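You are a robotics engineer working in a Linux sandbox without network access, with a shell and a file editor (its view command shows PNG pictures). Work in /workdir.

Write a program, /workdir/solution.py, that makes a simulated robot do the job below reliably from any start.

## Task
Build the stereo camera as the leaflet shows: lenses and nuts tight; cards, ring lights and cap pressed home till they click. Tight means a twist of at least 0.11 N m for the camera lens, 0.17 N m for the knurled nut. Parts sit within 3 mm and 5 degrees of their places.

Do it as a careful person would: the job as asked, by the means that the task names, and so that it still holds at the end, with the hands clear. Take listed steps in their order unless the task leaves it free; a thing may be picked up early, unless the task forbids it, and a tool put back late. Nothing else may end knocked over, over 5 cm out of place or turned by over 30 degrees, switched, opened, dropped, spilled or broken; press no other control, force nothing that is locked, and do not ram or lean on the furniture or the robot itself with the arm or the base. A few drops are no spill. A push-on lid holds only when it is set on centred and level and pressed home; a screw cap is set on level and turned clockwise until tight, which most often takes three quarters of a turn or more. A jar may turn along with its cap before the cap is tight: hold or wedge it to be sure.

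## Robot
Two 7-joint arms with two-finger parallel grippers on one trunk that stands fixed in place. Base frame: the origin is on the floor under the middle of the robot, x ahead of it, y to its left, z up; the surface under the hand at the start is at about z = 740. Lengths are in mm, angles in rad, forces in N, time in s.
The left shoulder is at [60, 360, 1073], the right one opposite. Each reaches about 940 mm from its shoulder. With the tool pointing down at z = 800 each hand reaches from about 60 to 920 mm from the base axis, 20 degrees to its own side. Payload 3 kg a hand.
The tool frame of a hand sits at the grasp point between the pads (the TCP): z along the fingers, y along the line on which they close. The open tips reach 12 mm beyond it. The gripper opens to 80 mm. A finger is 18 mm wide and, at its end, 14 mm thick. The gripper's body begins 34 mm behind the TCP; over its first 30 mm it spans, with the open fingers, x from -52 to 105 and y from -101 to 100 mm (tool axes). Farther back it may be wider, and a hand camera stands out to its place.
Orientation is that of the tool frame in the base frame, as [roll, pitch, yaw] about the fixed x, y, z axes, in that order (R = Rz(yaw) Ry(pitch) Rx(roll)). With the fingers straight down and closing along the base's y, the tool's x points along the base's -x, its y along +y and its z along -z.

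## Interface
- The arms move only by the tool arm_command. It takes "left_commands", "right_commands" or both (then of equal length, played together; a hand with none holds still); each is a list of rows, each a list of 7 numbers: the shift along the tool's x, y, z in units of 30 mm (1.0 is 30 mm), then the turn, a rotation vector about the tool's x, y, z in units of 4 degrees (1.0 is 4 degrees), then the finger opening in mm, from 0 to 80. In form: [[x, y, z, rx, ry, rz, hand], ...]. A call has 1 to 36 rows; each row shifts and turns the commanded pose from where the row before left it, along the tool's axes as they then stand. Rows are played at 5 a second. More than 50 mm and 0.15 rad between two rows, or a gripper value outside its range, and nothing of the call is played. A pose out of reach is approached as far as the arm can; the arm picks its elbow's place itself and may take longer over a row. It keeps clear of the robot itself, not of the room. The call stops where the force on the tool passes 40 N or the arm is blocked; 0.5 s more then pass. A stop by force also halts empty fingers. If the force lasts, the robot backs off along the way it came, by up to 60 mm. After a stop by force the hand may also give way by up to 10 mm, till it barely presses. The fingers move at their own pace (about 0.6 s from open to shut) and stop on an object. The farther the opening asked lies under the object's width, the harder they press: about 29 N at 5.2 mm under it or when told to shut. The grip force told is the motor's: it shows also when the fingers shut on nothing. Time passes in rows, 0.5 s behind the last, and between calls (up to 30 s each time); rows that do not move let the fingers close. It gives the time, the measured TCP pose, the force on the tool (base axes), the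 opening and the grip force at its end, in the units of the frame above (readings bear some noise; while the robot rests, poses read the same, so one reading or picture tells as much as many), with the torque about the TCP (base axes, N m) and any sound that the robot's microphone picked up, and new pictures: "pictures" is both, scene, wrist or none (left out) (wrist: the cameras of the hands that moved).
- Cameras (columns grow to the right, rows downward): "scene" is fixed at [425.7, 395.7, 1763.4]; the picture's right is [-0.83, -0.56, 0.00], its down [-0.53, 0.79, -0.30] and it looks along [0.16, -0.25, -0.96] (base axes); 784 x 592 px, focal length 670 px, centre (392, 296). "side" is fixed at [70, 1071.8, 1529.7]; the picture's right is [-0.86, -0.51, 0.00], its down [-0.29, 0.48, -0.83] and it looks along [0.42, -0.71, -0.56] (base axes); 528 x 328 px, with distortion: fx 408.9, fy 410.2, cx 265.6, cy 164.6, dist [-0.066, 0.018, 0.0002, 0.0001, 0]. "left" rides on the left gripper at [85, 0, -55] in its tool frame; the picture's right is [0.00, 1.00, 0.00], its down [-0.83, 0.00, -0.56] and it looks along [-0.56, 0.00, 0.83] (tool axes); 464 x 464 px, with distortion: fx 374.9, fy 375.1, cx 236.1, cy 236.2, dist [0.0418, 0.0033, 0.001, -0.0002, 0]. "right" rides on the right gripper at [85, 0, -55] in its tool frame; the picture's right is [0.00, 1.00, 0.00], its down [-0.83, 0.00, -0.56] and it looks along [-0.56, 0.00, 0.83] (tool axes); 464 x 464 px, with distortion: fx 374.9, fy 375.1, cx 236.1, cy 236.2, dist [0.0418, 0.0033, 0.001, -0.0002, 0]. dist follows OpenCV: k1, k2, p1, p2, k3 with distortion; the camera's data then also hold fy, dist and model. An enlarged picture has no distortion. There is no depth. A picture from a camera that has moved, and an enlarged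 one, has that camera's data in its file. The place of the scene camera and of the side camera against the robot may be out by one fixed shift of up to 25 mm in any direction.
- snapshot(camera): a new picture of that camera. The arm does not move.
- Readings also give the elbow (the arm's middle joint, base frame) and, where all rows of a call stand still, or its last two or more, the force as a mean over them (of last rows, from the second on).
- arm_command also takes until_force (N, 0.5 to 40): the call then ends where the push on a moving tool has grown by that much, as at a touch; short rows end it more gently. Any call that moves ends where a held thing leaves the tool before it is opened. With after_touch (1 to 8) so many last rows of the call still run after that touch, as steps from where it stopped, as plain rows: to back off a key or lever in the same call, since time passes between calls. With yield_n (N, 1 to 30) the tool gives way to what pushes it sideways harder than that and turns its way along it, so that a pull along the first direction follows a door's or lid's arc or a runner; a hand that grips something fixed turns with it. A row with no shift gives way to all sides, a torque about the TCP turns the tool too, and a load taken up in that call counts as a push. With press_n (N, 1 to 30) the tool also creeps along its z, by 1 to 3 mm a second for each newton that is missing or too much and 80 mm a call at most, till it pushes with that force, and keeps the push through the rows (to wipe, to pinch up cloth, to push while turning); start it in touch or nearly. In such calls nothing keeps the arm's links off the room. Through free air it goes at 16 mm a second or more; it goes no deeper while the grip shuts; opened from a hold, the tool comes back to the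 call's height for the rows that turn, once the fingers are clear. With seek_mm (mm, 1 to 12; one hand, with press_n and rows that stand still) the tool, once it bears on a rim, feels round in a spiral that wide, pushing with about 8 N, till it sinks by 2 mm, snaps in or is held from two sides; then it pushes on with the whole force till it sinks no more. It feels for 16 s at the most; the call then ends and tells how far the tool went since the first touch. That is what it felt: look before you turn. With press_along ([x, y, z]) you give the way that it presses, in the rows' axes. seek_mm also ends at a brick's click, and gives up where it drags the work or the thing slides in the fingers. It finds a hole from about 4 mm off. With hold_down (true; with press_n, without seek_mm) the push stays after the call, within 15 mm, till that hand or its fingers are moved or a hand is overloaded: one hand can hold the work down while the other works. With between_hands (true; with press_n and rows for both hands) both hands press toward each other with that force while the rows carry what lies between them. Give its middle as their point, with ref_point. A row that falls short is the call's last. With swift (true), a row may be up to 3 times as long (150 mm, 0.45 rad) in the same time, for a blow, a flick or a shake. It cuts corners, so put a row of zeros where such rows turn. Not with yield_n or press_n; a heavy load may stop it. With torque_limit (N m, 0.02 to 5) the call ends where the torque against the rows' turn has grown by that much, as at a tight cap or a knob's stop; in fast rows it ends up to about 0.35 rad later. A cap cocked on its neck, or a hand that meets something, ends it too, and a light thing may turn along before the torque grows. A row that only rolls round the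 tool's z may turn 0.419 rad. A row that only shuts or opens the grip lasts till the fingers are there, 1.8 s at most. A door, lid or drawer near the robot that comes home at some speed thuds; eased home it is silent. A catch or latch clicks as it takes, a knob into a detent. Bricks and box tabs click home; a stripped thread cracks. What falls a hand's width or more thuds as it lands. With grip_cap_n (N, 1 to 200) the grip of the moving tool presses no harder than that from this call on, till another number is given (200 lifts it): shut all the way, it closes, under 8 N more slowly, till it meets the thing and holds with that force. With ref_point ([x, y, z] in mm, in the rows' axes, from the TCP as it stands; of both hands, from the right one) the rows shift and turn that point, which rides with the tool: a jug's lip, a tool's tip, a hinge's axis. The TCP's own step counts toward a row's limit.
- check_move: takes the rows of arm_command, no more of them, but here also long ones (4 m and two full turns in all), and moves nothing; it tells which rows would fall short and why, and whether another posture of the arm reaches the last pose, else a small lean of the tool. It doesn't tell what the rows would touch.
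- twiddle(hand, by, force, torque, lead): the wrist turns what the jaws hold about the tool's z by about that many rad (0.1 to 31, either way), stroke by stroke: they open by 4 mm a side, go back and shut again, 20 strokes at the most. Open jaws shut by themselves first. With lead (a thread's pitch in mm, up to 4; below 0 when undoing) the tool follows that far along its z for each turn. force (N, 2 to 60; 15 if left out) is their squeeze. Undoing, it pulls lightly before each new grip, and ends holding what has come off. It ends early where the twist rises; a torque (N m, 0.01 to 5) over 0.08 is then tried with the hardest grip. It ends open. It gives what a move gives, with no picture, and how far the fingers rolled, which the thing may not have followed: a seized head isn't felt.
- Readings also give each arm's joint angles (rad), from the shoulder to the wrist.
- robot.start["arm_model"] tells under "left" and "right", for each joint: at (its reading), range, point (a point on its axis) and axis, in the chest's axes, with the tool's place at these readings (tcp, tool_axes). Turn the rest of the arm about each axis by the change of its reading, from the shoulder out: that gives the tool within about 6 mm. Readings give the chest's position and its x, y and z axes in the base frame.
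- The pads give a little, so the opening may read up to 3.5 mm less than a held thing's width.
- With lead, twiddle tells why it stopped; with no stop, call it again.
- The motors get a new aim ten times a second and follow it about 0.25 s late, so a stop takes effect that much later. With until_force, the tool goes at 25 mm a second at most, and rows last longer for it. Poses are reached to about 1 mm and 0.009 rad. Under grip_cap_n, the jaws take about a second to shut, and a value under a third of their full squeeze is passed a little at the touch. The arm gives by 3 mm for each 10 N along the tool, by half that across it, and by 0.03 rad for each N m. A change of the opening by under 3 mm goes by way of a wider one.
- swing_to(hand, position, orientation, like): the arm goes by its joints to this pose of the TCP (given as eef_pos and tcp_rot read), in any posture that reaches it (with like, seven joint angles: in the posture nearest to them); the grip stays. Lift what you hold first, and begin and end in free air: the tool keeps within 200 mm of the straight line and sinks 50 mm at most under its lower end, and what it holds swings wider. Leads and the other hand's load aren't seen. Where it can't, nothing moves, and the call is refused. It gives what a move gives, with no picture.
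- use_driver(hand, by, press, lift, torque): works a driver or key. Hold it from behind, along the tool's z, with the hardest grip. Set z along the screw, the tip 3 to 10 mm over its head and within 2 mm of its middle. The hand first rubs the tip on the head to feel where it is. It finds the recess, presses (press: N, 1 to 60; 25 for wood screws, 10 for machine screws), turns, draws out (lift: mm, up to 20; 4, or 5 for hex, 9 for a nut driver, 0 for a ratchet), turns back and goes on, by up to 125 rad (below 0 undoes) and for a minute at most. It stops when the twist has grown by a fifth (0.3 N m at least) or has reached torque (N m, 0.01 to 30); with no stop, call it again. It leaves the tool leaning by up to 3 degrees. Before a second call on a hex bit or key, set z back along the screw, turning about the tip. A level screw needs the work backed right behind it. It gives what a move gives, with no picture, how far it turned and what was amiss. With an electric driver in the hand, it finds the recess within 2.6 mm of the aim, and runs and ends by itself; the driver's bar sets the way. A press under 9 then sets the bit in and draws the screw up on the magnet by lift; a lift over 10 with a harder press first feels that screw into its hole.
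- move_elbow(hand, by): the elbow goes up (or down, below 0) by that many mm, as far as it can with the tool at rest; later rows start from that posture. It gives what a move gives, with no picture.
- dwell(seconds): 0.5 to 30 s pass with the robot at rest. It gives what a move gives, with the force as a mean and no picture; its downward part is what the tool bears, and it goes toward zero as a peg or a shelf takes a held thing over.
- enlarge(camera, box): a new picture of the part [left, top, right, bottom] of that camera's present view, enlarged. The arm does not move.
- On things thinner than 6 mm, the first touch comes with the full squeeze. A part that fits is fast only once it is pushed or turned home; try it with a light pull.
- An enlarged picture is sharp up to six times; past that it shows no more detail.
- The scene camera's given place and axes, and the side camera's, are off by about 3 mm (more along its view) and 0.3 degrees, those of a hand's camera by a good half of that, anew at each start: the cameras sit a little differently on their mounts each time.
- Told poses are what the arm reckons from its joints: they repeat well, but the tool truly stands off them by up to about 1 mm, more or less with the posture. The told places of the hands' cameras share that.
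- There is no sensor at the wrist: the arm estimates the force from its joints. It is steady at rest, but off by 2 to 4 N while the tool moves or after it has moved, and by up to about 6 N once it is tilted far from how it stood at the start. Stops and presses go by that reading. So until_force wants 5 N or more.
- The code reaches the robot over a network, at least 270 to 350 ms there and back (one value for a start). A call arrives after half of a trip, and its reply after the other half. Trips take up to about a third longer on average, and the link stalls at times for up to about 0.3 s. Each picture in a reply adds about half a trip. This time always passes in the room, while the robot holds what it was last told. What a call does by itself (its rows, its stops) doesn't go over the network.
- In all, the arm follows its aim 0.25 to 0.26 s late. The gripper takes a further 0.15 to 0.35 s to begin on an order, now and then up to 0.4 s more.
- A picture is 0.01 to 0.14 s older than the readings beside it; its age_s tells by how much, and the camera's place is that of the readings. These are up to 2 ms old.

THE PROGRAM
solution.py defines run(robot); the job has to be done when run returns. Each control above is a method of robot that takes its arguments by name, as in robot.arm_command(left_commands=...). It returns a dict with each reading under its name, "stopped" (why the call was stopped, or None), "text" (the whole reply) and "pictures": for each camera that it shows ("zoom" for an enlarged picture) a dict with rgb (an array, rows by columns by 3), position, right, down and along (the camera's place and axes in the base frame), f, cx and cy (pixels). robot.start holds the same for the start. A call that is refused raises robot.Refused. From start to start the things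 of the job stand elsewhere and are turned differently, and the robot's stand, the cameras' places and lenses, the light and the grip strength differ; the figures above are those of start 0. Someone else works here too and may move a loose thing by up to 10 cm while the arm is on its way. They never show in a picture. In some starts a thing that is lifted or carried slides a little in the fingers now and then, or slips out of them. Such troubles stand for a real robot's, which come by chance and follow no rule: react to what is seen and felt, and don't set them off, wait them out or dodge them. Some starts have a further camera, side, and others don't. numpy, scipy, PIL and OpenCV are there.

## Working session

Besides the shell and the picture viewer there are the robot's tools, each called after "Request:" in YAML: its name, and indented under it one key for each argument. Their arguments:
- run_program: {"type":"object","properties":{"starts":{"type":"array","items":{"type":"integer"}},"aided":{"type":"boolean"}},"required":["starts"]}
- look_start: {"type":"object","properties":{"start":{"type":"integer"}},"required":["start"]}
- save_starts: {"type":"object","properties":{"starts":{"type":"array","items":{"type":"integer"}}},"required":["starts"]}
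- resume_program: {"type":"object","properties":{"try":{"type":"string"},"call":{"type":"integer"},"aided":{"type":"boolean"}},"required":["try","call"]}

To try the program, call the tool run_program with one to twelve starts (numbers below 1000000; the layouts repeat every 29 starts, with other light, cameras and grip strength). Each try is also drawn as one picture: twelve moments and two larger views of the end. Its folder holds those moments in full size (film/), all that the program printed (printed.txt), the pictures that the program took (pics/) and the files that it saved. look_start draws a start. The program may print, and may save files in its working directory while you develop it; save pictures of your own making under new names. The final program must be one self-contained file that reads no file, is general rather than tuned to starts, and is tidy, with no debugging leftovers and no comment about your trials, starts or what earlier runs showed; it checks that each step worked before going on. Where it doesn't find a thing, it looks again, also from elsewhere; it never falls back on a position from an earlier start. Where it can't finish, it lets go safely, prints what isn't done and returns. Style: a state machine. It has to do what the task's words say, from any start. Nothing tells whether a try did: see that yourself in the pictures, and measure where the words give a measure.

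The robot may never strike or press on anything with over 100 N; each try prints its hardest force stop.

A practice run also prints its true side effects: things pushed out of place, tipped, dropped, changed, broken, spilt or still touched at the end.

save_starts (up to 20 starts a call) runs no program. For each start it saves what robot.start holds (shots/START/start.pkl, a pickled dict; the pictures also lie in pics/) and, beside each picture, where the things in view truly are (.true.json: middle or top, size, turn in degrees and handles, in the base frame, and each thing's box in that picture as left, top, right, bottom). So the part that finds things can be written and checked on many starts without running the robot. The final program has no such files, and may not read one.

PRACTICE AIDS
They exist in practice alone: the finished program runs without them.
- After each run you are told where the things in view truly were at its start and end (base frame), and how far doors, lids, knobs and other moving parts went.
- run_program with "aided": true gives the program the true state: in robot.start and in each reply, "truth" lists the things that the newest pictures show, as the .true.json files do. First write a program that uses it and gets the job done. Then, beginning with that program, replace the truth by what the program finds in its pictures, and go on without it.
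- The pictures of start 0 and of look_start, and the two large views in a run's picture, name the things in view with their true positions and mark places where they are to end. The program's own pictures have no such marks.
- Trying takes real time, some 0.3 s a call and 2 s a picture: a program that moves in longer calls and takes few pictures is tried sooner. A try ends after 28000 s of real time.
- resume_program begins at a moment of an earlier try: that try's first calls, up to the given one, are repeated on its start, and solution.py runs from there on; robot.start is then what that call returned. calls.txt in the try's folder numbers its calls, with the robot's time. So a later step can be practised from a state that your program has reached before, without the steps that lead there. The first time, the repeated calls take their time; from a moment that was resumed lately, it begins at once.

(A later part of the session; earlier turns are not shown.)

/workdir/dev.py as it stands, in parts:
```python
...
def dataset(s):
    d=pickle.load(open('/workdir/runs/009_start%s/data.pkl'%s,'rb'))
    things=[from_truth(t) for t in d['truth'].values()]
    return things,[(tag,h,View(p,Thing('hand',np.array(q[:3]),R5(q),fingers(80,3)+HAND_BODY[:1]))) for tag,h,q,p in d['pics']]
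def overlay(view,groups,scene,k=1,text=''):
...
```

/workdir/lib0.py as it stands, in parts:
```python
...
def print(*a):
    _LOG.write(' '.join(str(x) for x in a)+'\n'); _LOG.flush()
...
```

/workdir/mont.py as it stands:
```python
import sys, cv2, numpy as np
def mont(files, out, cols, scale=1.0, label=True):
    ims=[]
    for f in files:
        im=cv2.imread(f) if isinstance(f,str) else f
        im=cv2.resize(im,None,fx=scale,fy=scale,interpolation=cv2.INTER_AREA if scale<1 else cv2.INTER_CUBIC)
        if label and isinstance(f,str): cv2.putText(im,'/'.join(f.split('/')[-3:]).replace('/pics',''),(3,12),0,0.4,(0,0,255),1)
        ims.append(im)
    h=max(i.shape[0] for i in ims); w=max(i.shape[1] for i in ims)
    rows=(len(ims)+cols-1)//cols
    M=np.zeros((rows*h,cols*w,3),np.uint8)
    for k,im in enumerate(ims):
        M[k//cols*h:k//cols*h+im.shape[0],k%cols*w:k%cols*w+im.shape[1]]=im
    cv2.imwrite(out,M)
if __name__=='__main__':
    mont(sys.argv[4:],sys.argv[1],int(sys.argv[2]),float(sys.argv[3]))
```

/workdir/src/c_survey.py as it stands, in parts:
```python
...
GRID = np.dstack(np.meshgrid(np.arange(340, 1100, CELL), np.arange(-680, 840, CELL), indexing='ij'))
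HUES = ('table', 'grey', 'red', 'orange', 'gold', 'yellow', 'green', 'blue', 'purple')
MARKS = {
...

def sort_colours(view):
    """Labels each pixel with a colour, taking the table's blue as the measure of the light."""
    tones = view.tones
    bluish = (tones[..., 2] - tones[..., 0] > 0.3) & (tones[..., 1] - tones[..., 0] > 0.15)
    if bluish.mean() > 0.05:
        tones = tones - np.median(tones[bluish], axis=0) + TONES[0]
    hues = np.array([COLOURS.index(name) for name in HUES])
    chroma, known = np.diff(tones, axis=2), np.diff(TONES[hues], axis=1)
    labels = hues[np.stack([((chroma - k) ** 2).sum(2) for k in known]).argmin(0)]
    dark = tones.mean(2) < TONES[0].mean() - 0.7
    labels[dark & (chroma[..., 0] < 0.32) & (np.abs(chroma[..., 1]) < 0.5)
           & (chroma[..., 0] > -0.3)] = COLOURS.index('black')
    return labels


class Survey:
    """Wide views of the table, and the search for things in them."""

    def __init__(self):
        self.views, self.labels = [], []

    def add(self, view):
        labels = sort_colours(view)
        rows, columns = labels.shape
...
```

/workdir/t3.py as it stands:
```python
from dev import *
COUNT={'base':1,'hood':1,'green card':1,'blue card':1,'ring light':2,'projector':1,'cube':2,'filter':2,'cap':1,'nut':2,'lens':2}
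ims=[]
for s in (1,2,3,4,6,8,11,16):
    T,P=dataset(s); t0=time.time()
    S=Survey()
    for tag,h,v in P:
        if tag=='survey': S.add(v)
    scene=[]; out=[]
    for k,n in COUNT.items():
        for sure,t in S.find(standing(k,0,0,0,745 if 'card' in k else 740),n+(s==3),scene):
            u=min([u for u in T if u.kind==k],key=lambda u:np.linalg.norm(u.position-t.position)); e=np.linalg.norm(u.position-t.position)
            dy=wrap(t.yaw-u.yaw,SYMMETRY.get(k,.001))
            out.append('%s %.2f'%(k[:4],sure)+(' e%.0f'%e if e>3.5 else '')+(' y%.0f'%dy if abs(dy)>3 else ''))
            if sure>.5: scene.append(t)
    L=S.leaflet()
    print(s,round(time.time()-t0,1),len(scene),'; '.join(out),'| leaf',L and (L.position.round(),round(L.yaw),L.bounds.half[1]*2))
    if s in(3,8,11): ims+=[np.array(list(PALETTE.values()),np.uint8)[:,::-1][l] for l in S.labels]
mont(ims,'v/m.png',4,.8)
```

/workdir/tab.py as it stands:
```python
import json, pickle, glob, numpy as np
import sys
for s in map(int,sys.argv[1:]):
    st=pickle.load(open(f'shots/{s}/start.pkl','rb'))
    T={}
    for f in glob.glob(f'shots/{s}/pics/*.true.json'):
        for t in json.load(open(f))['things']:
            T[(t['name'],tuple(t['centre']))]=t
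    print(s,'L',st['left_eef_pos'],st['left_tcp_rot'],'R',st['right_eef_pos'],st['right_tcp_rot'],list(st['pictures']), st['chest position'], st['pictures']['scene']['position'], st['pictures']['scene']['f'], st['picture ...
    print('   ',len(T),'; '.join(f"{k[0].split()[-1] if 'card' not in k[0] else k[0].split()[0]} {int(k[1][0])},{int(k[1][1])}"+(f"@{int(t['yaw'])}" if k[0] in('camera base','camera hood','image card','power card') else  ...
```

```bash
cd /workdir; cat lib1.py; cat exp3.py | head -120; cat short.sh; python tab.py 0 1 2 3 4 5 6 7 8 9 10 11 12 13 14 15 16 17 18 19 | grep -v "^[0-9]* L"
```

```text
import numpy as np, cv2, pickle
from scipy.spatial.transform import Rotation as Rot
LOG=open('log.txt','w')
def log(*a): LOG.write(' '.join(str(x) for x in a)+'\n'); LOG.flush()
def down(yaw=0,tilt=0):
    return Rot.from_euler('z',yaw,degrees=True).as_matrix()@np.diag([-1.,1,-1])@Rot.from_euler('y',tilt,degrees=True).as_matrix()
BASE=np.array([559,181.]); BY=88.8
def U(u): return BASE+u*np.array([np.cos(np.radians(BY)),np.sin(np.radians(BY))])
class Arm:
    def __init__(s,robot,h):
        s.r=robot; s.h=h; s.q=np.array([*robot.start[h+'_eef_pos'],0,0.]); s.g=80; s.rows=[]
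    def to(s,x=None,y=None,z=None,yaw=None,tilt=None,step=48,turn=8.4,g=None):
        if g is not None: s.g=g
        q=np.array([a if b is None else b for a,b in zip(s.q,(x,y,z,yaw,tilt))]); a=s.q
        n=max(1,int(np.ceil(max(np.linalg.norm((q-a)[:3])/step,np.linalg.norm((q-a)[3:])/turn))))
        for i in range(n):
            p0=a+(q-a)*i/n; p1=a+(q-a)*(i+1)/n; R0=down(*p0[3:]); R1=down(*p1[3:])
            s.rows.append([*map(float,R0.T@(p1[:3]-p0[:3])/30),*map(float,Rot.from_matrix(R0.T@R1).as_rotvec(degrees=True)/4),s.g])
        s.q=q; return s
    def hold(s,n=1,g=None):
        if g is not None: s.g=g
        s.rows+=[[0,0,0,0,0,0,s.g]]*n; return s
    def run(s,tag='',**kw):
        rows,s.rows=s.rows,[]
        while len(rows)>36:
            s.r.arm_command(**{s.h+'_commands':rows[:36]},swift=kw.get('swift',False)); rows=rows[36:]
        if 'press_n' in kw: kw['press_along']=[float(v) for v in down(*s.q[3:]).T@[0,0,-1.]]
        r=s.r.arm_command(**{s.h+'_commands':rows},**kw); s.show(tag,r,len(rows))
        if r['stopped'] or 'press_n' in kw:
            s.q[2]=r[s.h+'_eef_pos'][2]
            if r['stopped'] and 'until_force' not in kw: s.q[3]=s.yaw(r)
        return r
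    def yaw(s,r):
        y=Rot.from_euler('xyz',r[s.h+'_tcp_rot']).as_matrix()[:,1]; a=np.degrees(np.arctan2(-y[0],y[1])); return (a-s.q[3]+180)%360-180+s.q[3]
    def show(s,tag,r,n=0):
        h=s.h; log(tag,n,'t',r['t'],r[h+'_eef_pos'],round(s.yaw(r),1),'F',r.get(h+'_mean force',r[h+'_wrist_force']),'T',r[h+'_wrist_torque'],'w',r[h+'_grip_width'],r[h+'_grip_force'],'q567',r[h+'_joint angles'][4:],
          [l[:130] for l in r['text'].split('\n') if not l.startswith(('left_','right_','chest','t:','left joints','right joints'))])
    def tr(s,*names,cam=None):
        r=s.r.snapshot(camera=cam or s.h)
        log('    truth',[(t['name'][-6:],t['centre'],t['yaw'],t['tilt'],t['foot_top_z'][0]) for t in r['truth'] if any(n in t['name'] for n in names) and np.linalg.norm(np.array(t['centre'][:2])-s.q[:2])<170])
    def torque(s,n=8):
        T=[s.r.dwell(seconds=0.5)[s.h+'_wrist_torque'][2] for i in range(n)]; log('    Tz',np.round(np.mean(T),3),np.round(np.std(T),3))
    def pick(s,xy,z,yaw,w,tilt=0,up=880):
        s.to(z=max(s.q[2],up),step=80).to(*xy,up,yaw,tilt,step=80,turn=18,g=w).to(z=z+25,step=80).run('over',swift=True)
        s.to(z=z,step=12).hold().hold(1,0).to(z=z+10).to(z=up).run('picked')
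    def above(s,xy,z,yaw,tilt=0):
        s.to(*xy,None,yaw,tilt,step=70,turn=16).to(z=z).hold().run('above',swift=True)
    def rel(s,w,up=890):
        s.hold(1,w).to(z=up).run('released')
def where(A,name,xy):
    r=A.r.snapshot(camera=A.h)
    c=[t for t in r['truth'] if name in t['name']]
    t=min(c,key=lambda t:np.linalg.norm(np.array(t['centre'][:2])-xy)); return np.array(t['centre'][:2],float)
def pick2(A,name,xy,z,yaw,w,tilt=0,up=880):
    A.to(z=max(A.q[2],up),step=80).to(*xy,up+10,yaw,0,step=80,turn=18,g=w).run('look',swift=True)
    p=where(A,name,np.array(xy)); A.pick(p,z,yaw,w,tilt,up)
def short(A,r,*names):
    h=A.h
    log('   ',r['t'],'yaw',round(A.yaw(r),1),'z',r[h+'_eef_pos'][2],'Tz',r[h+'_wrist_torque'][2],'F',r[h+'_wrist_force'],'w',r[h+'_grip_width'],r[h+'_grip_force'],
      [(t['name'][-4:],t['centre'],t['yaw']) for t in r.get('truth',[]) if any(n in t['name'] for n in names) and np.linalg.norm(np.array(t['centre'][:2])-A.q[:2])<(170 if 'base' in t['name'] else 20)],[l for l in r['text'].split('\n') if 'heard' in l or 'stopped' in l])
def quiet(A,*names,**kw):
    rows,A.rows=A.rows,[]
    r=A.r.arm_command(**{A.h+'_commands':rows},pictures='wrist',**kw); short(A,r,*names); return r
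def tighten(A,hi,wopen,names,caps=(5,10,16,200),n=7,step=8):
    for cap in caps:
        log('cap',cap)
        A.hold(1,wopen).to(yaw=hi).hold().run('back')
        A.hold(1,0).hold(3); quiet(A,*names,grip_cap_n=cap)
        for i in range(n):
            A.to(yaw=A.q[3]-step,turn=4).hold(); quiet(A,*names)
    A.hold(1,wopen); quiet(A,*names)

def run(robot):
    v={494:0,464:1,481:2,557:3,542:4,493:5}[int(robot.start['left_eef_pos'][0])]
    L=Arm(robot,'left'); R=Arm(robot,'right'); names=('nut','base')
    if v==1:
        for val in (0.004,0.0004,0.006,0.014,-0.024):
            r=robot.arm_command(right_commands=[[0,0,val,0,0,val*10,80]]*34+[[0]*6+[80]]*2); log('round',val,val*34*30,r['right_eef_pos'],r['right_tcp_rot'])
        pick2(L,'nut',(572,481),753,60,40)
        L.above(U(141)+[.5,0],800,100); L.to(z=770,step=3).run('touch',until_force=6); L.tr('nut')
        L.to(yaw=-20).run('turn',press_n=4); L.tr('nut'); L.to(z=772)
        L.rows=[]; L.q[2]=L.r.dwell(seconds=.5)['left_eef_pos'][2]; L.hold(1,32).to(z=772).run('z')
        for k in range(8):
            L.hold(1,32).to(yaw=100,turn=23).hold(1,0).hold(2).to(yaw=-140,turn=23).hold(); quiet(L,*names,grip_cap_n=200 if k<7 else 3)
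        for k in range(3):
            L.hold(1,32).to(yaw=0,turn=23).hold(1,0).hold(2).to(yaw=-60,turn=6).hold(); quiet(L,*names,grip_cap_n=3)
        L.hold(1,32).to(yaw=60,turn=23).run('back',grip_cap_n=200)
        for tq in (.05,.08,.11,.14,.17,.2,.25,.3,.4):
            r=robot.twiddle(hand='left',by=.5,force=min(42,tq*150),torque=tq); log(tq,[l for l in r['text'].split('\n') if l.startswith(('fing','stro','stop','heard'))]); L.tr('nut')
        return
    pick2(L,'hood',(774,221),804,67,72,up=905); L.above(U(0),836,BY); L.to(z=810,step=4).run('touch',until_force=8); L.rel(72,900)
    tilt=-27; mid=BY-180
    pick2(L,'nut',(572,481),756,-90,40,tilt)
    L.above(U(141)+[.5,0],800,mid+35,tilt)
    L.to(z=770,step=3).run('touch',until_force=6); L.tr('nut')
    L.to(yaw=mid-35).run('turn',press_n=4); L.tr('nut')
    z0=L.q[2]
    L.hold(1,32).to(yaw=mid+35,turn=21).hold(1,0).to(yaw=mid-35,turn=21).hold()
    quiet(L,*names,swift=True)
    L.hold(1,31).to(yaw=mid,z=775).hold(); quiet(L,*names)
    c=L.q[:2].copy(); e=down(mid)[:2,0]; y=down(mid)[:2,1]; c0=c.copy(); c=c+e*2
    half,side,n,hold,per={0:(7,4.3,7,1,4),2:(8,4.3,8,0,6),3:(9,5,18,0,9),4:(10,4.6,7,0,4),5:(7,3.8,7,0,6)}[v]
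    for k in range(28//per+1):
        for i in range(per):
            L.to(*(c-e*half+y*side),step=99).to(*(c+e*half+y*side),step=n).hold(hold).to(*(c+e*half-y*side),step=99).to(*(c-e*half-y*side),step=n).hold(hold)
        quiet(L,*names)
    L.to(*c0).hold(); quiet(L,*names)
    for k in range(4):
        L.hold(1,32).to(yaw=mid+30,turn=21).hold(1,0).run('back',swift=True)
        L.to(yaw=mid-30,turn=6); quiet(L,*names)
    L.hold(1,32).to(yaw=mid).to(z=800); quiet(L,*names)
sed -e "s/stopped in row/row/; s/the force on the tool changed by as much as was asked.*/force/; s/ q567 \[[^]]*\]//; s/ (left hand)//; s/ (right hand)//; s/\.0,/,/g; s/\.0\]/]/g" $1 | cut -c1-${2:-170}
    16 base 559,181@89; cube 592,382; cube 844,499; hood 774,221@-113; lens 605,-233; lens 752,-197; image 725,410@-90; nut 572,481; nut 659,308; filter 702,-49; filter 802,-45; projector 831,428; power 725,470@-90; cap 646,-2; light 491,-152; light 538,-28 {745.0, 740.0} {(310.0, 54.0, 84.0), (320.0, 75.0, 25.0)}
    16 base 579,223@-87; cube 534,567; cube 739,367; hood 720,2@-91; lens 456,168; lens 826,33; image 725,460@-90; nut 484,420; nut 694,584; filter 519,-41; filter 818,131; projector 539,668; power 725,520@-90; cap 705,-215; light 523,-132; light 782,-244 {745.0, 740.0} {(310.0, 54.0, 84.0), (320.0, 75.0, 25.0)}
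    16 base 703,86@-89; cube 531,439; cube 557,523; hood 847,64@-91; lens 508,-214; lens 541,-55; image 775,310@-90; nut 612,341; nut 837,401; filter 550,-300; filter 569,-230; projector 741,450; power 775,370@-90; cap 685,-223; light 762,-423; light 775,-268 {745.0, 740.0} {(310.0, 54.0, 84.0), (320.0, 75.0, 25.0)}
    16 base 591,198@-96; cube 725,677; cube 864,449; hood 843,155@85; lens 545,-132; lens 549,-56; image 725,460@-90; nut 617,564; nut 684,357; filter 730,53; filter 764,169; projector 493,385; power 725,520@-90; cap 640,-150; light 478,19; light 488,155 {745.0, 740.0} {(310.0, 54.0, 84.0), (320.0, 75.0, 25.0)}
    16 base 680,50@-90; cube 547,12; cube 636,334; hood 864,83@-73; lens 585,-290; lens 605,16; image 775,310@-90; nut 550,181; nut 908,389; filter 669,-210; filter 683,-404; projector 875,328; power 775,370@-90; cap 727,-197; light 553,-78; light 835,-240 {745.0, 740.0} {(310.0, 54.0, 84.0), (320.0, 75.0, 25.0)}
    16 base 640,46@82; cube 778,406; cube 915,325; hood 841,36@-97; lens 586,-406; lens 800,-221; image 825,260@-90; nut 679,369; nut 877,420; filter 616,-188; filter 738,3; projector 682,251; power 825,320@-90; cap 856,-396; light 735,-242; light 781,-326 {745.0, 740.0} {(310.0, 54.0, 84.0), (320.0, 75.0, 25.0)}
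    16 base 716,170@-178; cube 514,407; cube 601,447; hood 817,-89@99; lens 550,-283; lens 551,-66; image 725,360@-90; nut 584,506; nut 674,274; filter 488,7; filter 616,-167; projector 643,344; power 725,420@-90; cap 477,-165; light 630,-65; light 704,-332 {745.0, 740.0} {(310.0, 54.0, 84.0), (320.0, 75.0, 25.0)}
    16 base 660,54@-89; cube 571,488; cube 604,290; hood 778,35@90; lens 775,-258; lens 886,-179; image 775,260@-90; nut 665,373; nut 888,264; filter 552,-128; filter 573,-437; projector 715,515; power 775,320@-90; cap 818,-194; light 641,-314; light 903,-278 {745.0, 740.0} {(310.0, 54.0, 84.0), (320.0, 75.0, 25.0)}
    16 base 614,-142@-94; cube 520,47; cube 624,348; hood 771,80@78; lens 745,-226; lens 782,-344; image 725,260@-90; nut 522,170; nut 735,405; filter 510,-438; filter 552,-381; projector 538,282; power 725,320@-90; cap 699,-347; light 507,-53; light 808,-280 {745.0, 740.0} {(310.0, 54.0, 84.0), (320.0, 75.0, 25.0)}
    16 base 727,103@-89; cube 509,408; cube 635,236; hood 870,221@-95; lens 548,-296; lens 806,12; image 775,410@-90; nut 523,500; nut 714,326; filter 665,-158; filter 755,-116; projector 568,277; power 775,470@-90; cap 686,-280; light 563,49; light 591,-121 {745.0, 740.0} {(310.0, 54.0, 84.0), (320.0, 75.0, 25.0)}
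    16 base 589,37@-89; cube 454,84; cube 578,299; hood 691,72@-87; lens 606,-253; lens 679,-324; image 675,310@-90; nut 493,374; nut 651,456; filter 508,-6; filter 775,-12; projector 746,287; power 675,370@-90; cap 426,-27; light 440,-120; light 730,-150 {745.0, 740.0} {(310.0, 54.0, 84.0), (320.0, 75.0, 25.0)}
    16 base 734,41@-90; cube 657,152; cube 674,356; hood 882,66@95; lens 717,-215; lens 867,-304; image 825,310@-90; nut 593,172; nut 597,252; filter 600,-300; filter 628,-240; projector 921,411; power 825,370@-90; cap 787,-343; light 617,-4; light 825,-221 {745.0, 740.0} {(310.0, 54.0, 84.0), (320.0, 75.0, 25.0)}
    16 base 603,144@-78; cube 619,529; cube 730,557; hood 737,93@-98; lens 699,-150; lens 748,-235; image 725,410@-90; nut 474,140; nut 691,351; filter 601,-304; filter 837,59; projector 790,507; power 725,470@-90; cap 484,52; light 511,-119; light 792,-130 {745.0, 740.0} {(310.0, 54.0, 84.0), (320.0, 75.0, 25.0)}
    16 base 588,37@-73; cube 533,345; cube 819,274; hood 776,54@-90; lens 468,58; lens 600,-178; image 725,310@-90; nut 574,242; nut 643,283; filter 556,-443; filter 726,-139; projector 714,124; power 725,370@-90; cap 786,-146; light 543,-297; light 715,-352 {745.0, 740.0} {(310.0, 54.0, 84.0), (320.0, 75.0, 25.0)}
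    16 base 583,170@93; cube 519,419; cube 692,305; hood 776,114@-88; lens 650,-196; lens 673,-53; image 775,360@-90; nut 690,365; nut 860,220; filter 762,-258; filter 843,-302; projector 797,540; power 775,420@-90; cap 620,-137; light 748,-187; light 891,130 {745.0, 740.0} {(310.0, 54.0, 84.0), (320.0, 75.0, 25.0)}
    16 base 685,78@92; cube 606,180; cube 845,264; hood 867,-53@91; lens 550,30; lens 621,-269; image 775,260@-90; nut 528,95; nut 722,418; filter 678,-312; filter 750,-248; projector 652,351; power 775,320@-90; cap 667,-168; light 627,-452; light 779,-105 {745.0, 740.0} {(310.0, 54.0, 84.0), (320.0, 75.0, 25.0)}
    16 base 713,119@-83; cube 681,381; cube 738,480; hood 915,142@108; lens 615,-203; lens 873,-59; image 825,410@-90; nut 617,268; nut 662,518; filter 586,134; filter 648,-101; projector 624,414; power 825,470@-90; cap 695,-200; light 572,8; light 643,-336 {745.0, 740.0} {(310.0, 54.0, 84.0), (320.0, 75.0, 25.0)}
    16 base 606,1@-95; cube 559,297; cube 582,236; hood 733,-84@-82; lens 481,15; lens 499,-426; image 725,260@-90; nut 611,423; nut 830,145; filter 537,-355; filter 845,-134; projector 565,360; power 725,320@-90; cap 607,-361; light 455,-102; light 807,-327 {745.0, 740.0} {(310.0, 54.0, 84.0), (320.0, 75.0, 25.0)}
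    16 base 613,-29@-95; cube 607,249; cube 835,184; hood 711,42@-91; lens 497,-83; lens 613,-267; image 725,310@-90; nut 614,169; nut 621,325; filter 507,-236; filter 819,56; projector 830,328; power 725,370@-90; cap 800,-29; light 741,-291; light 811,-117 {745.0, 740.0} {(310.0, 54.0, 84.0), (320.0, 75.0, 25.0)}
    16 base 624,138@91; cube 514,9; cube 534,326; hood 764,178@-103; lens 645,-182; lens 832,-117; image 725,360@-90; nut 483,174; nut 581,488; filter 691,-69; filter 736,-239; projector 480,384; power 725,420@-90; cap 568,-117; light 491,-153; light 806,-29 {745.0, 740.0} {(310.0, 54.0, 84.0), (320.0, 75.0, 25.0)}
```

View /workdir/start0/pics/000_scene.png

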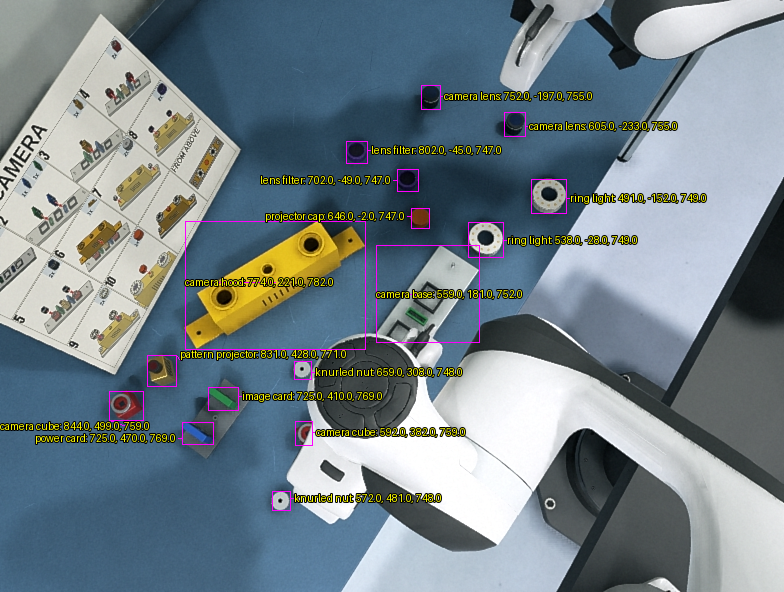

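```bash
cd /workdir; cat > t4.py <<'E'
from dev import *
ims=[]
for s in (1,3,6,11):
    T,P=dataset(s)
    ims+=[v.rgb[:,:,::-1].copy() for tag,h,v in P if tag=='survey']
print(ims[0].shape)
mont(ims,'v/m.png',4,.85)
E
python t4.py; cat collect1.py | head -70
```

```text
(464, 464, 3)
import numpy as np, cv2, pickle
from scipy.spatial.transform import Rotation as Rot
LOG=open('log.txt','w')
def log(*a): LOG.write(' '.join(str(x) for x in a)+'\n'); LOG.flush()
def down(yaw=0,tilt=0):
    return Rot.from_euler('z',yaw,degrees=True).as_matrix()@np.diag([-1.,1,-1])@Rot.from_euler('y',tilt,degrees=True).as_matrix()
SH={'left':np.array([60,360,1073.]),'right':np.array([60,-360,1073.])}
def run(robot):
    st=robot.start; data={'truth':{}, 'pics':[]}
    cur={h:np.array([*st[h+'_eef_pos'],0,0.]) for h in SH}
    def see(r):
        for t in r.get('truth',[]): data['truth'][(t['name'],tuple(t['centre']))]=t
    see(st)
    def rows(h,q,n,g=80):
        out=[]; a=cur[h]; q=np.array(q,float)
        for i in range(n):
            p0=a+(q-a)*i/n; p1=a+(q-a)*(i+1)/n; R0=down(*p0[3:]); R1=down(*p1[3:])
            out.append([*map(float,R0.T@(p1[:3]-p0[:3])/30),*map(float,Rot.from_matrix(R0.T@R1).as_rotvec(degrees=True)/4),g])
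        cur[h]=q; return out+[[0,0,0,0,0,0,g]]
    def go(swift=True,**t):
        n=max(max(np.linalg.norm(np.array(q[:3])-cur[h][:3])/(80 if swift else 48),np.linalg.norm(np.array(q[3:])-cur[h][3:])/(18 if swift else 8.4)) for h,q in t.items()); n=max(1,int(np.ceil(n)))
        r=robot.arm_command(**{h+'_commands':rows(h,q,n) for h,q in t.items()},swift=swift)
        for h,q in t.items():
            e=Rot.from_matrix(Rot.from_euler('xyz',r[h+'_tcp_rot']).as_matrix()@down(*q[3:]).T).as_rotvec(degrees=True)
            log(h,n,r['t'],np.round(q,1),'err',np.round(np.array(r[h+'_eef_pos'])-q[:3],1),np.round(e,2),r['stopped'],r[h+'_joint angles'],r.get(h+' joints allow a turn about the tool\'s z of'))
        return r
    def pic(h,tag,box):
        r=robot.enlarge(camera=h,box=box); see(r); data['pics'].append((tag,h,cur[h].copy(),r['pictures']['zoom']))
    go(left=[620,480,1150,0,20],right=[620,-100,1150,0,20])
    pic('left','survey',[0,0,464,464]); pic('right','survey',[0,0,464,464])
    go(left=[620,180,1150,0,20],right=[620,-340,1150,0,20])
    pic('left','survey',[0,0,464,464]); pic('right','survey',[0,0,464,464])
    go(left=[450,450,1000,0,0],right=[450,-450,1000,0,0])
    T=list(data['truth'].values())
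    for h in SH:
        done=set()
        for t in T:
            c=np.array(t['centre']); d=c[:2]-SH[h][:2]
            if t['name'] in done or np.linalg.norm(d)>780 or (min(SH,key=lambda k:np.linalg.norm(c-SH[k]))!=h and t['name']!='camera base'): continue
            done.add(t['name']); rad=np.degrees(np.arctan2(d[1],d[0]))
            y=(t['yaw']-rad+90)%180-90+rad
            if 'card' in t['name']: y=0
            if t['name']=='camera base':
                for dy in (-80,0,80):
                    go(**{h:[c[0],c[1],900,rad+dy,0]}); pic(h,'cal',[96,36,376,316])
                continue
            z=c[2]+75 if 'hood' not in t['name'] else 920
            go(**{h:[*cur[h][:2],890,*cur[h][3:]]}); go(**{h:[c[0],c[1],890,y,0]})
            go(**{h:[c[0],c[1],z,y,0]}); pic(h,t['name'],[146,140,326,320] if 'hood' not in t['name'] else [0,0,464,464])
        go(**{h:[*cur[h][:2],950,*cur[h][3:]]}); go(**{h:[450,450*np.sign(SH[h][1]),1000,0,0]})
    pickle.dump(data,open('data.pkl','wb'))
```

View /workdir/v/m.png

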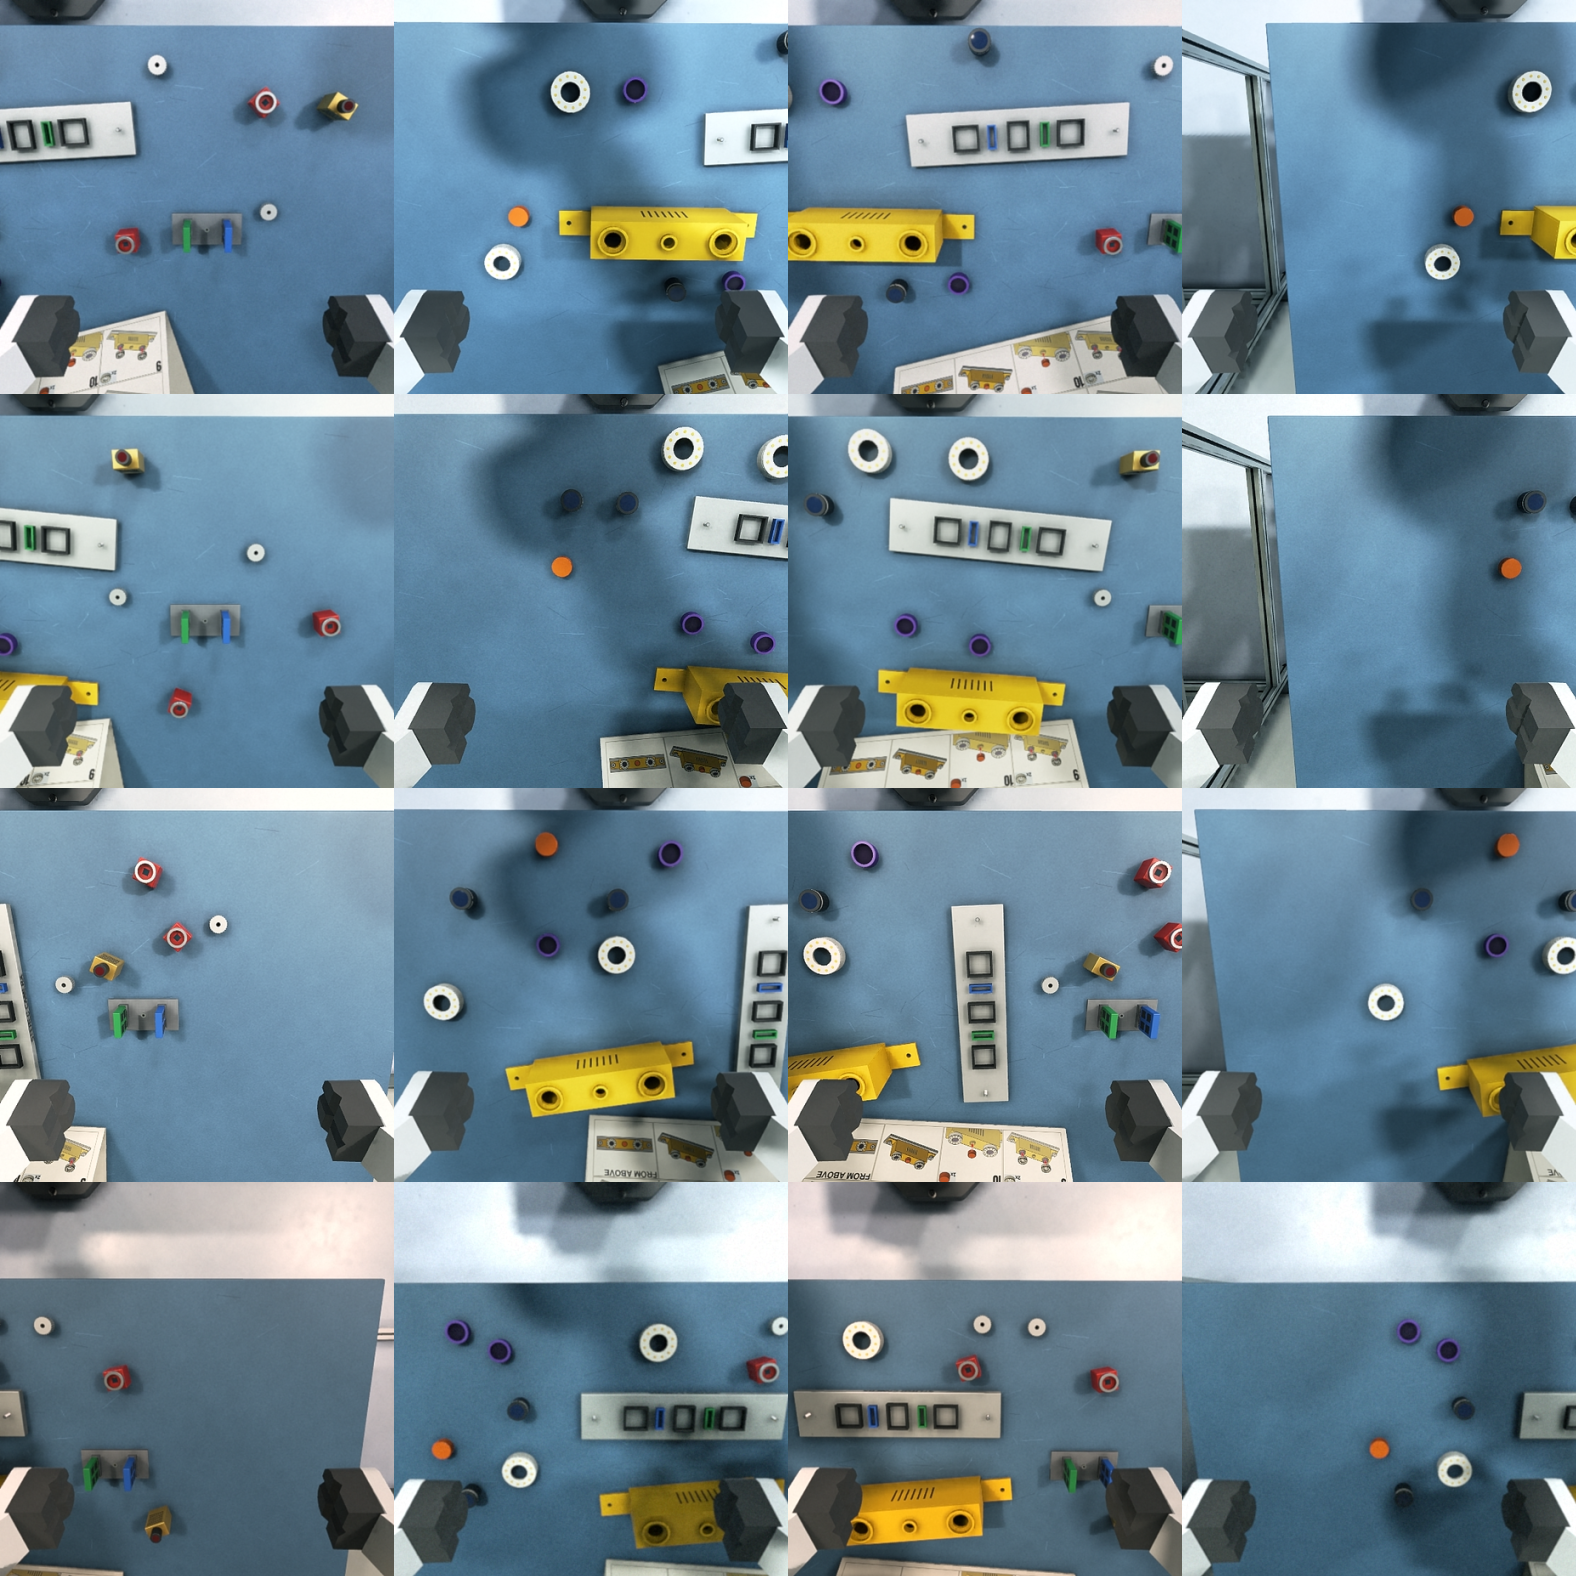

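```bash
cd /workdir; python - <<'E'
import re
s=open('src/c_survey.py').read()
a=s.index('def sort_colours'); b=s.index('class Survey')
s=s[:a]+'''def sort_colours(view):
    """Labels each pixel with a colour, taking the table's blue as the measure of the light."""
    tones = view.tones
    bluish = (tones[..., 2] - tones[..., 0] > 0.3) & (tones[..., 1] - tones[..., 0] > 0.15)
    if bluish.mean() > 0.05:
        tones = tones - np.median(tones[bluish], axis=0) + TONES[0]
    chroma, misfits = np.diff(tones, axis=2), []
    for name, palest in HUES.items():
        hue = np.diff(TONES[COLOURS.index(name)])
        depth = np.clip(chroma @ hue / (hue @ hue), palest, 1.2)
        misfits.append(np.linalg.norm(chroma - depth[..., None] * hue, axis=2))
    labels = np.array([COLOURS.index(name) for name in HUES])[np.argmin(misfits, axis=0)]
    shade = cv2.morphologyEx(tones[..., 1], cv2.MORPH_BLACKHAT, np.ones((45, 45), np.uint8))
    dull = np.isin(labels, [COLOURS.index(name) for name in ('table', 'grey', 'blue')])
    labels[dull & (shade * misfits[0] > 0.055) & (tones[..., 2] < TONES[0, 2] - 0.3)] = COLOURS.index('black')
    return labels


'''+s[b:]
s=s.replace("HUES = ('table', 'grey', 'red', 'orange', 'gold', 'yellow', 'green', 'blue', 'purple')",
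"HUES = {'table': 0.9, 'grey': 1.0, 'red': 0.45, 'orange': 0.8, 'gold': 0.6, 'yellow': 0.7,\n        'green': 0.6, 'blue': 0.9, 'purple': 0.55}")
open('src/c_survey.py','w').write(s)
E
sed -i 's/fingers(80,3)/fingers(80,1)/' dev.py
python t3.py
```

```text
1 3.1 13 base 0.82; hood 0.53; gree 0.72; blue 0.97; ring 1.00; ring 0.97; proj 0.46; cube 0.79; cube 0.62 y4; filt 0.95; filt 0.83; cap 0.97; nut 0.89; nut 0.85; lens 0.44; lens 0.38 | leaf (array([932., 224., 740.]), 16, np.float64(401.10667433144954))
2 3.2 14 base 0.93; hood 0.69; gree 0.71 y3; blue 0.98; ring 1.00; ring 0.98; proj 0.78; cube 0.76; cube 0.70; filt 0.94; filt 0.92; cap 1.00; nut 0.93; nut 0.93; lens 0.25; lens 0.24 | leaf (array([919., 268., 740.]), -1, np.float64(608.099052155722))
3 4.4 14 base 0.81; base 0.44 e30; hood 0.50; hood 0.21 e45; gree 0.71; blue 0.95; ring 1.00; ring 0.99; ring 0.19 e497; proj 0.61; proj 0.07 e438 y26; cube 0.80; cube 0.79 y3; filt 0.82; filt 0.80; filt 0.03 e27; cap 1.00; cap 0.00 e473; nut 0.88 e5; nut 0.88; nut 0.14 e716; lens 0.33; lens 0.26; lens 0.25 e589 | leaf (array([927., 118., 740.]), 6, np.float64(406.3860981125591))
4 3.1 15 base 0.94; hood 0.64; gree 0.74 y3; blue 0.97; ring 1.00; ring 0.92; proj 0.14 e347 y21; cube 0.87; cube 0.79; filt 0.96; filt 0.95; cap 1.00; nut 0.95; nut 0.86; lens 0.61; lens 0.59 | leaf (array([985.,  66., 740.]), -4, np.float64(405.248083464781))
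6 3.1 13 base 0.95; hood 0.59 e5; gree 0.82; blue 0.98; ring 0.98 e5; ring 0.84 e5; proj 0.73; cube 0.75; cube 0.74; filt 0.92; filt 0.86 e4; cap 0.88; nut 1.00; nut 0.16 e130; lens 0.18 e414; lens 0.16 e4 | leaf (array([923., 100., 740.]), -4, np.float64(409.2383396658204))
8 3.5 11 base 0.73; hood 0.40; gree 0.61; blue 0.93 y3; ring 0.80; ring 0.55 e4; proj 0.55; cube 0.75; cube 0.47 y4; filt 0.77; filt 0.53; cap 0.72; nut 0.91; nut 0.12 e773; lens 0.31; lens 0.30 | leaf (array([ 898., -149.,  740.]), -15, np.float64(563.2044927195311))
11 3.1 14 base 0.94; hood 0.66; gree 0.76; blue 0.94; ring 0.83; ring 0.65; proj 0.85 y4; cube 0.80; cube 0.77 y4; filt 0.73; filt 0.71; cap 0.93; nut 0.96; nut 0.82; lens 0.39; lens 0.22 | leaf (array([1015.,   -6.,  740.]), -6, np.float64(692.1735214471558))
16 3.2 14 base 0.89; hood 0.61 e4; gree 0.84; blue 0.74 e14; ring 0.77; ring 0.71; proj 0.69 y-3; cube 0.73; cube 0.72; filt 0.91; filt 0.66; cap 0.93; nut 0.86; nut 0.83; lens 0.43; lens 0.27 | leaf None
```

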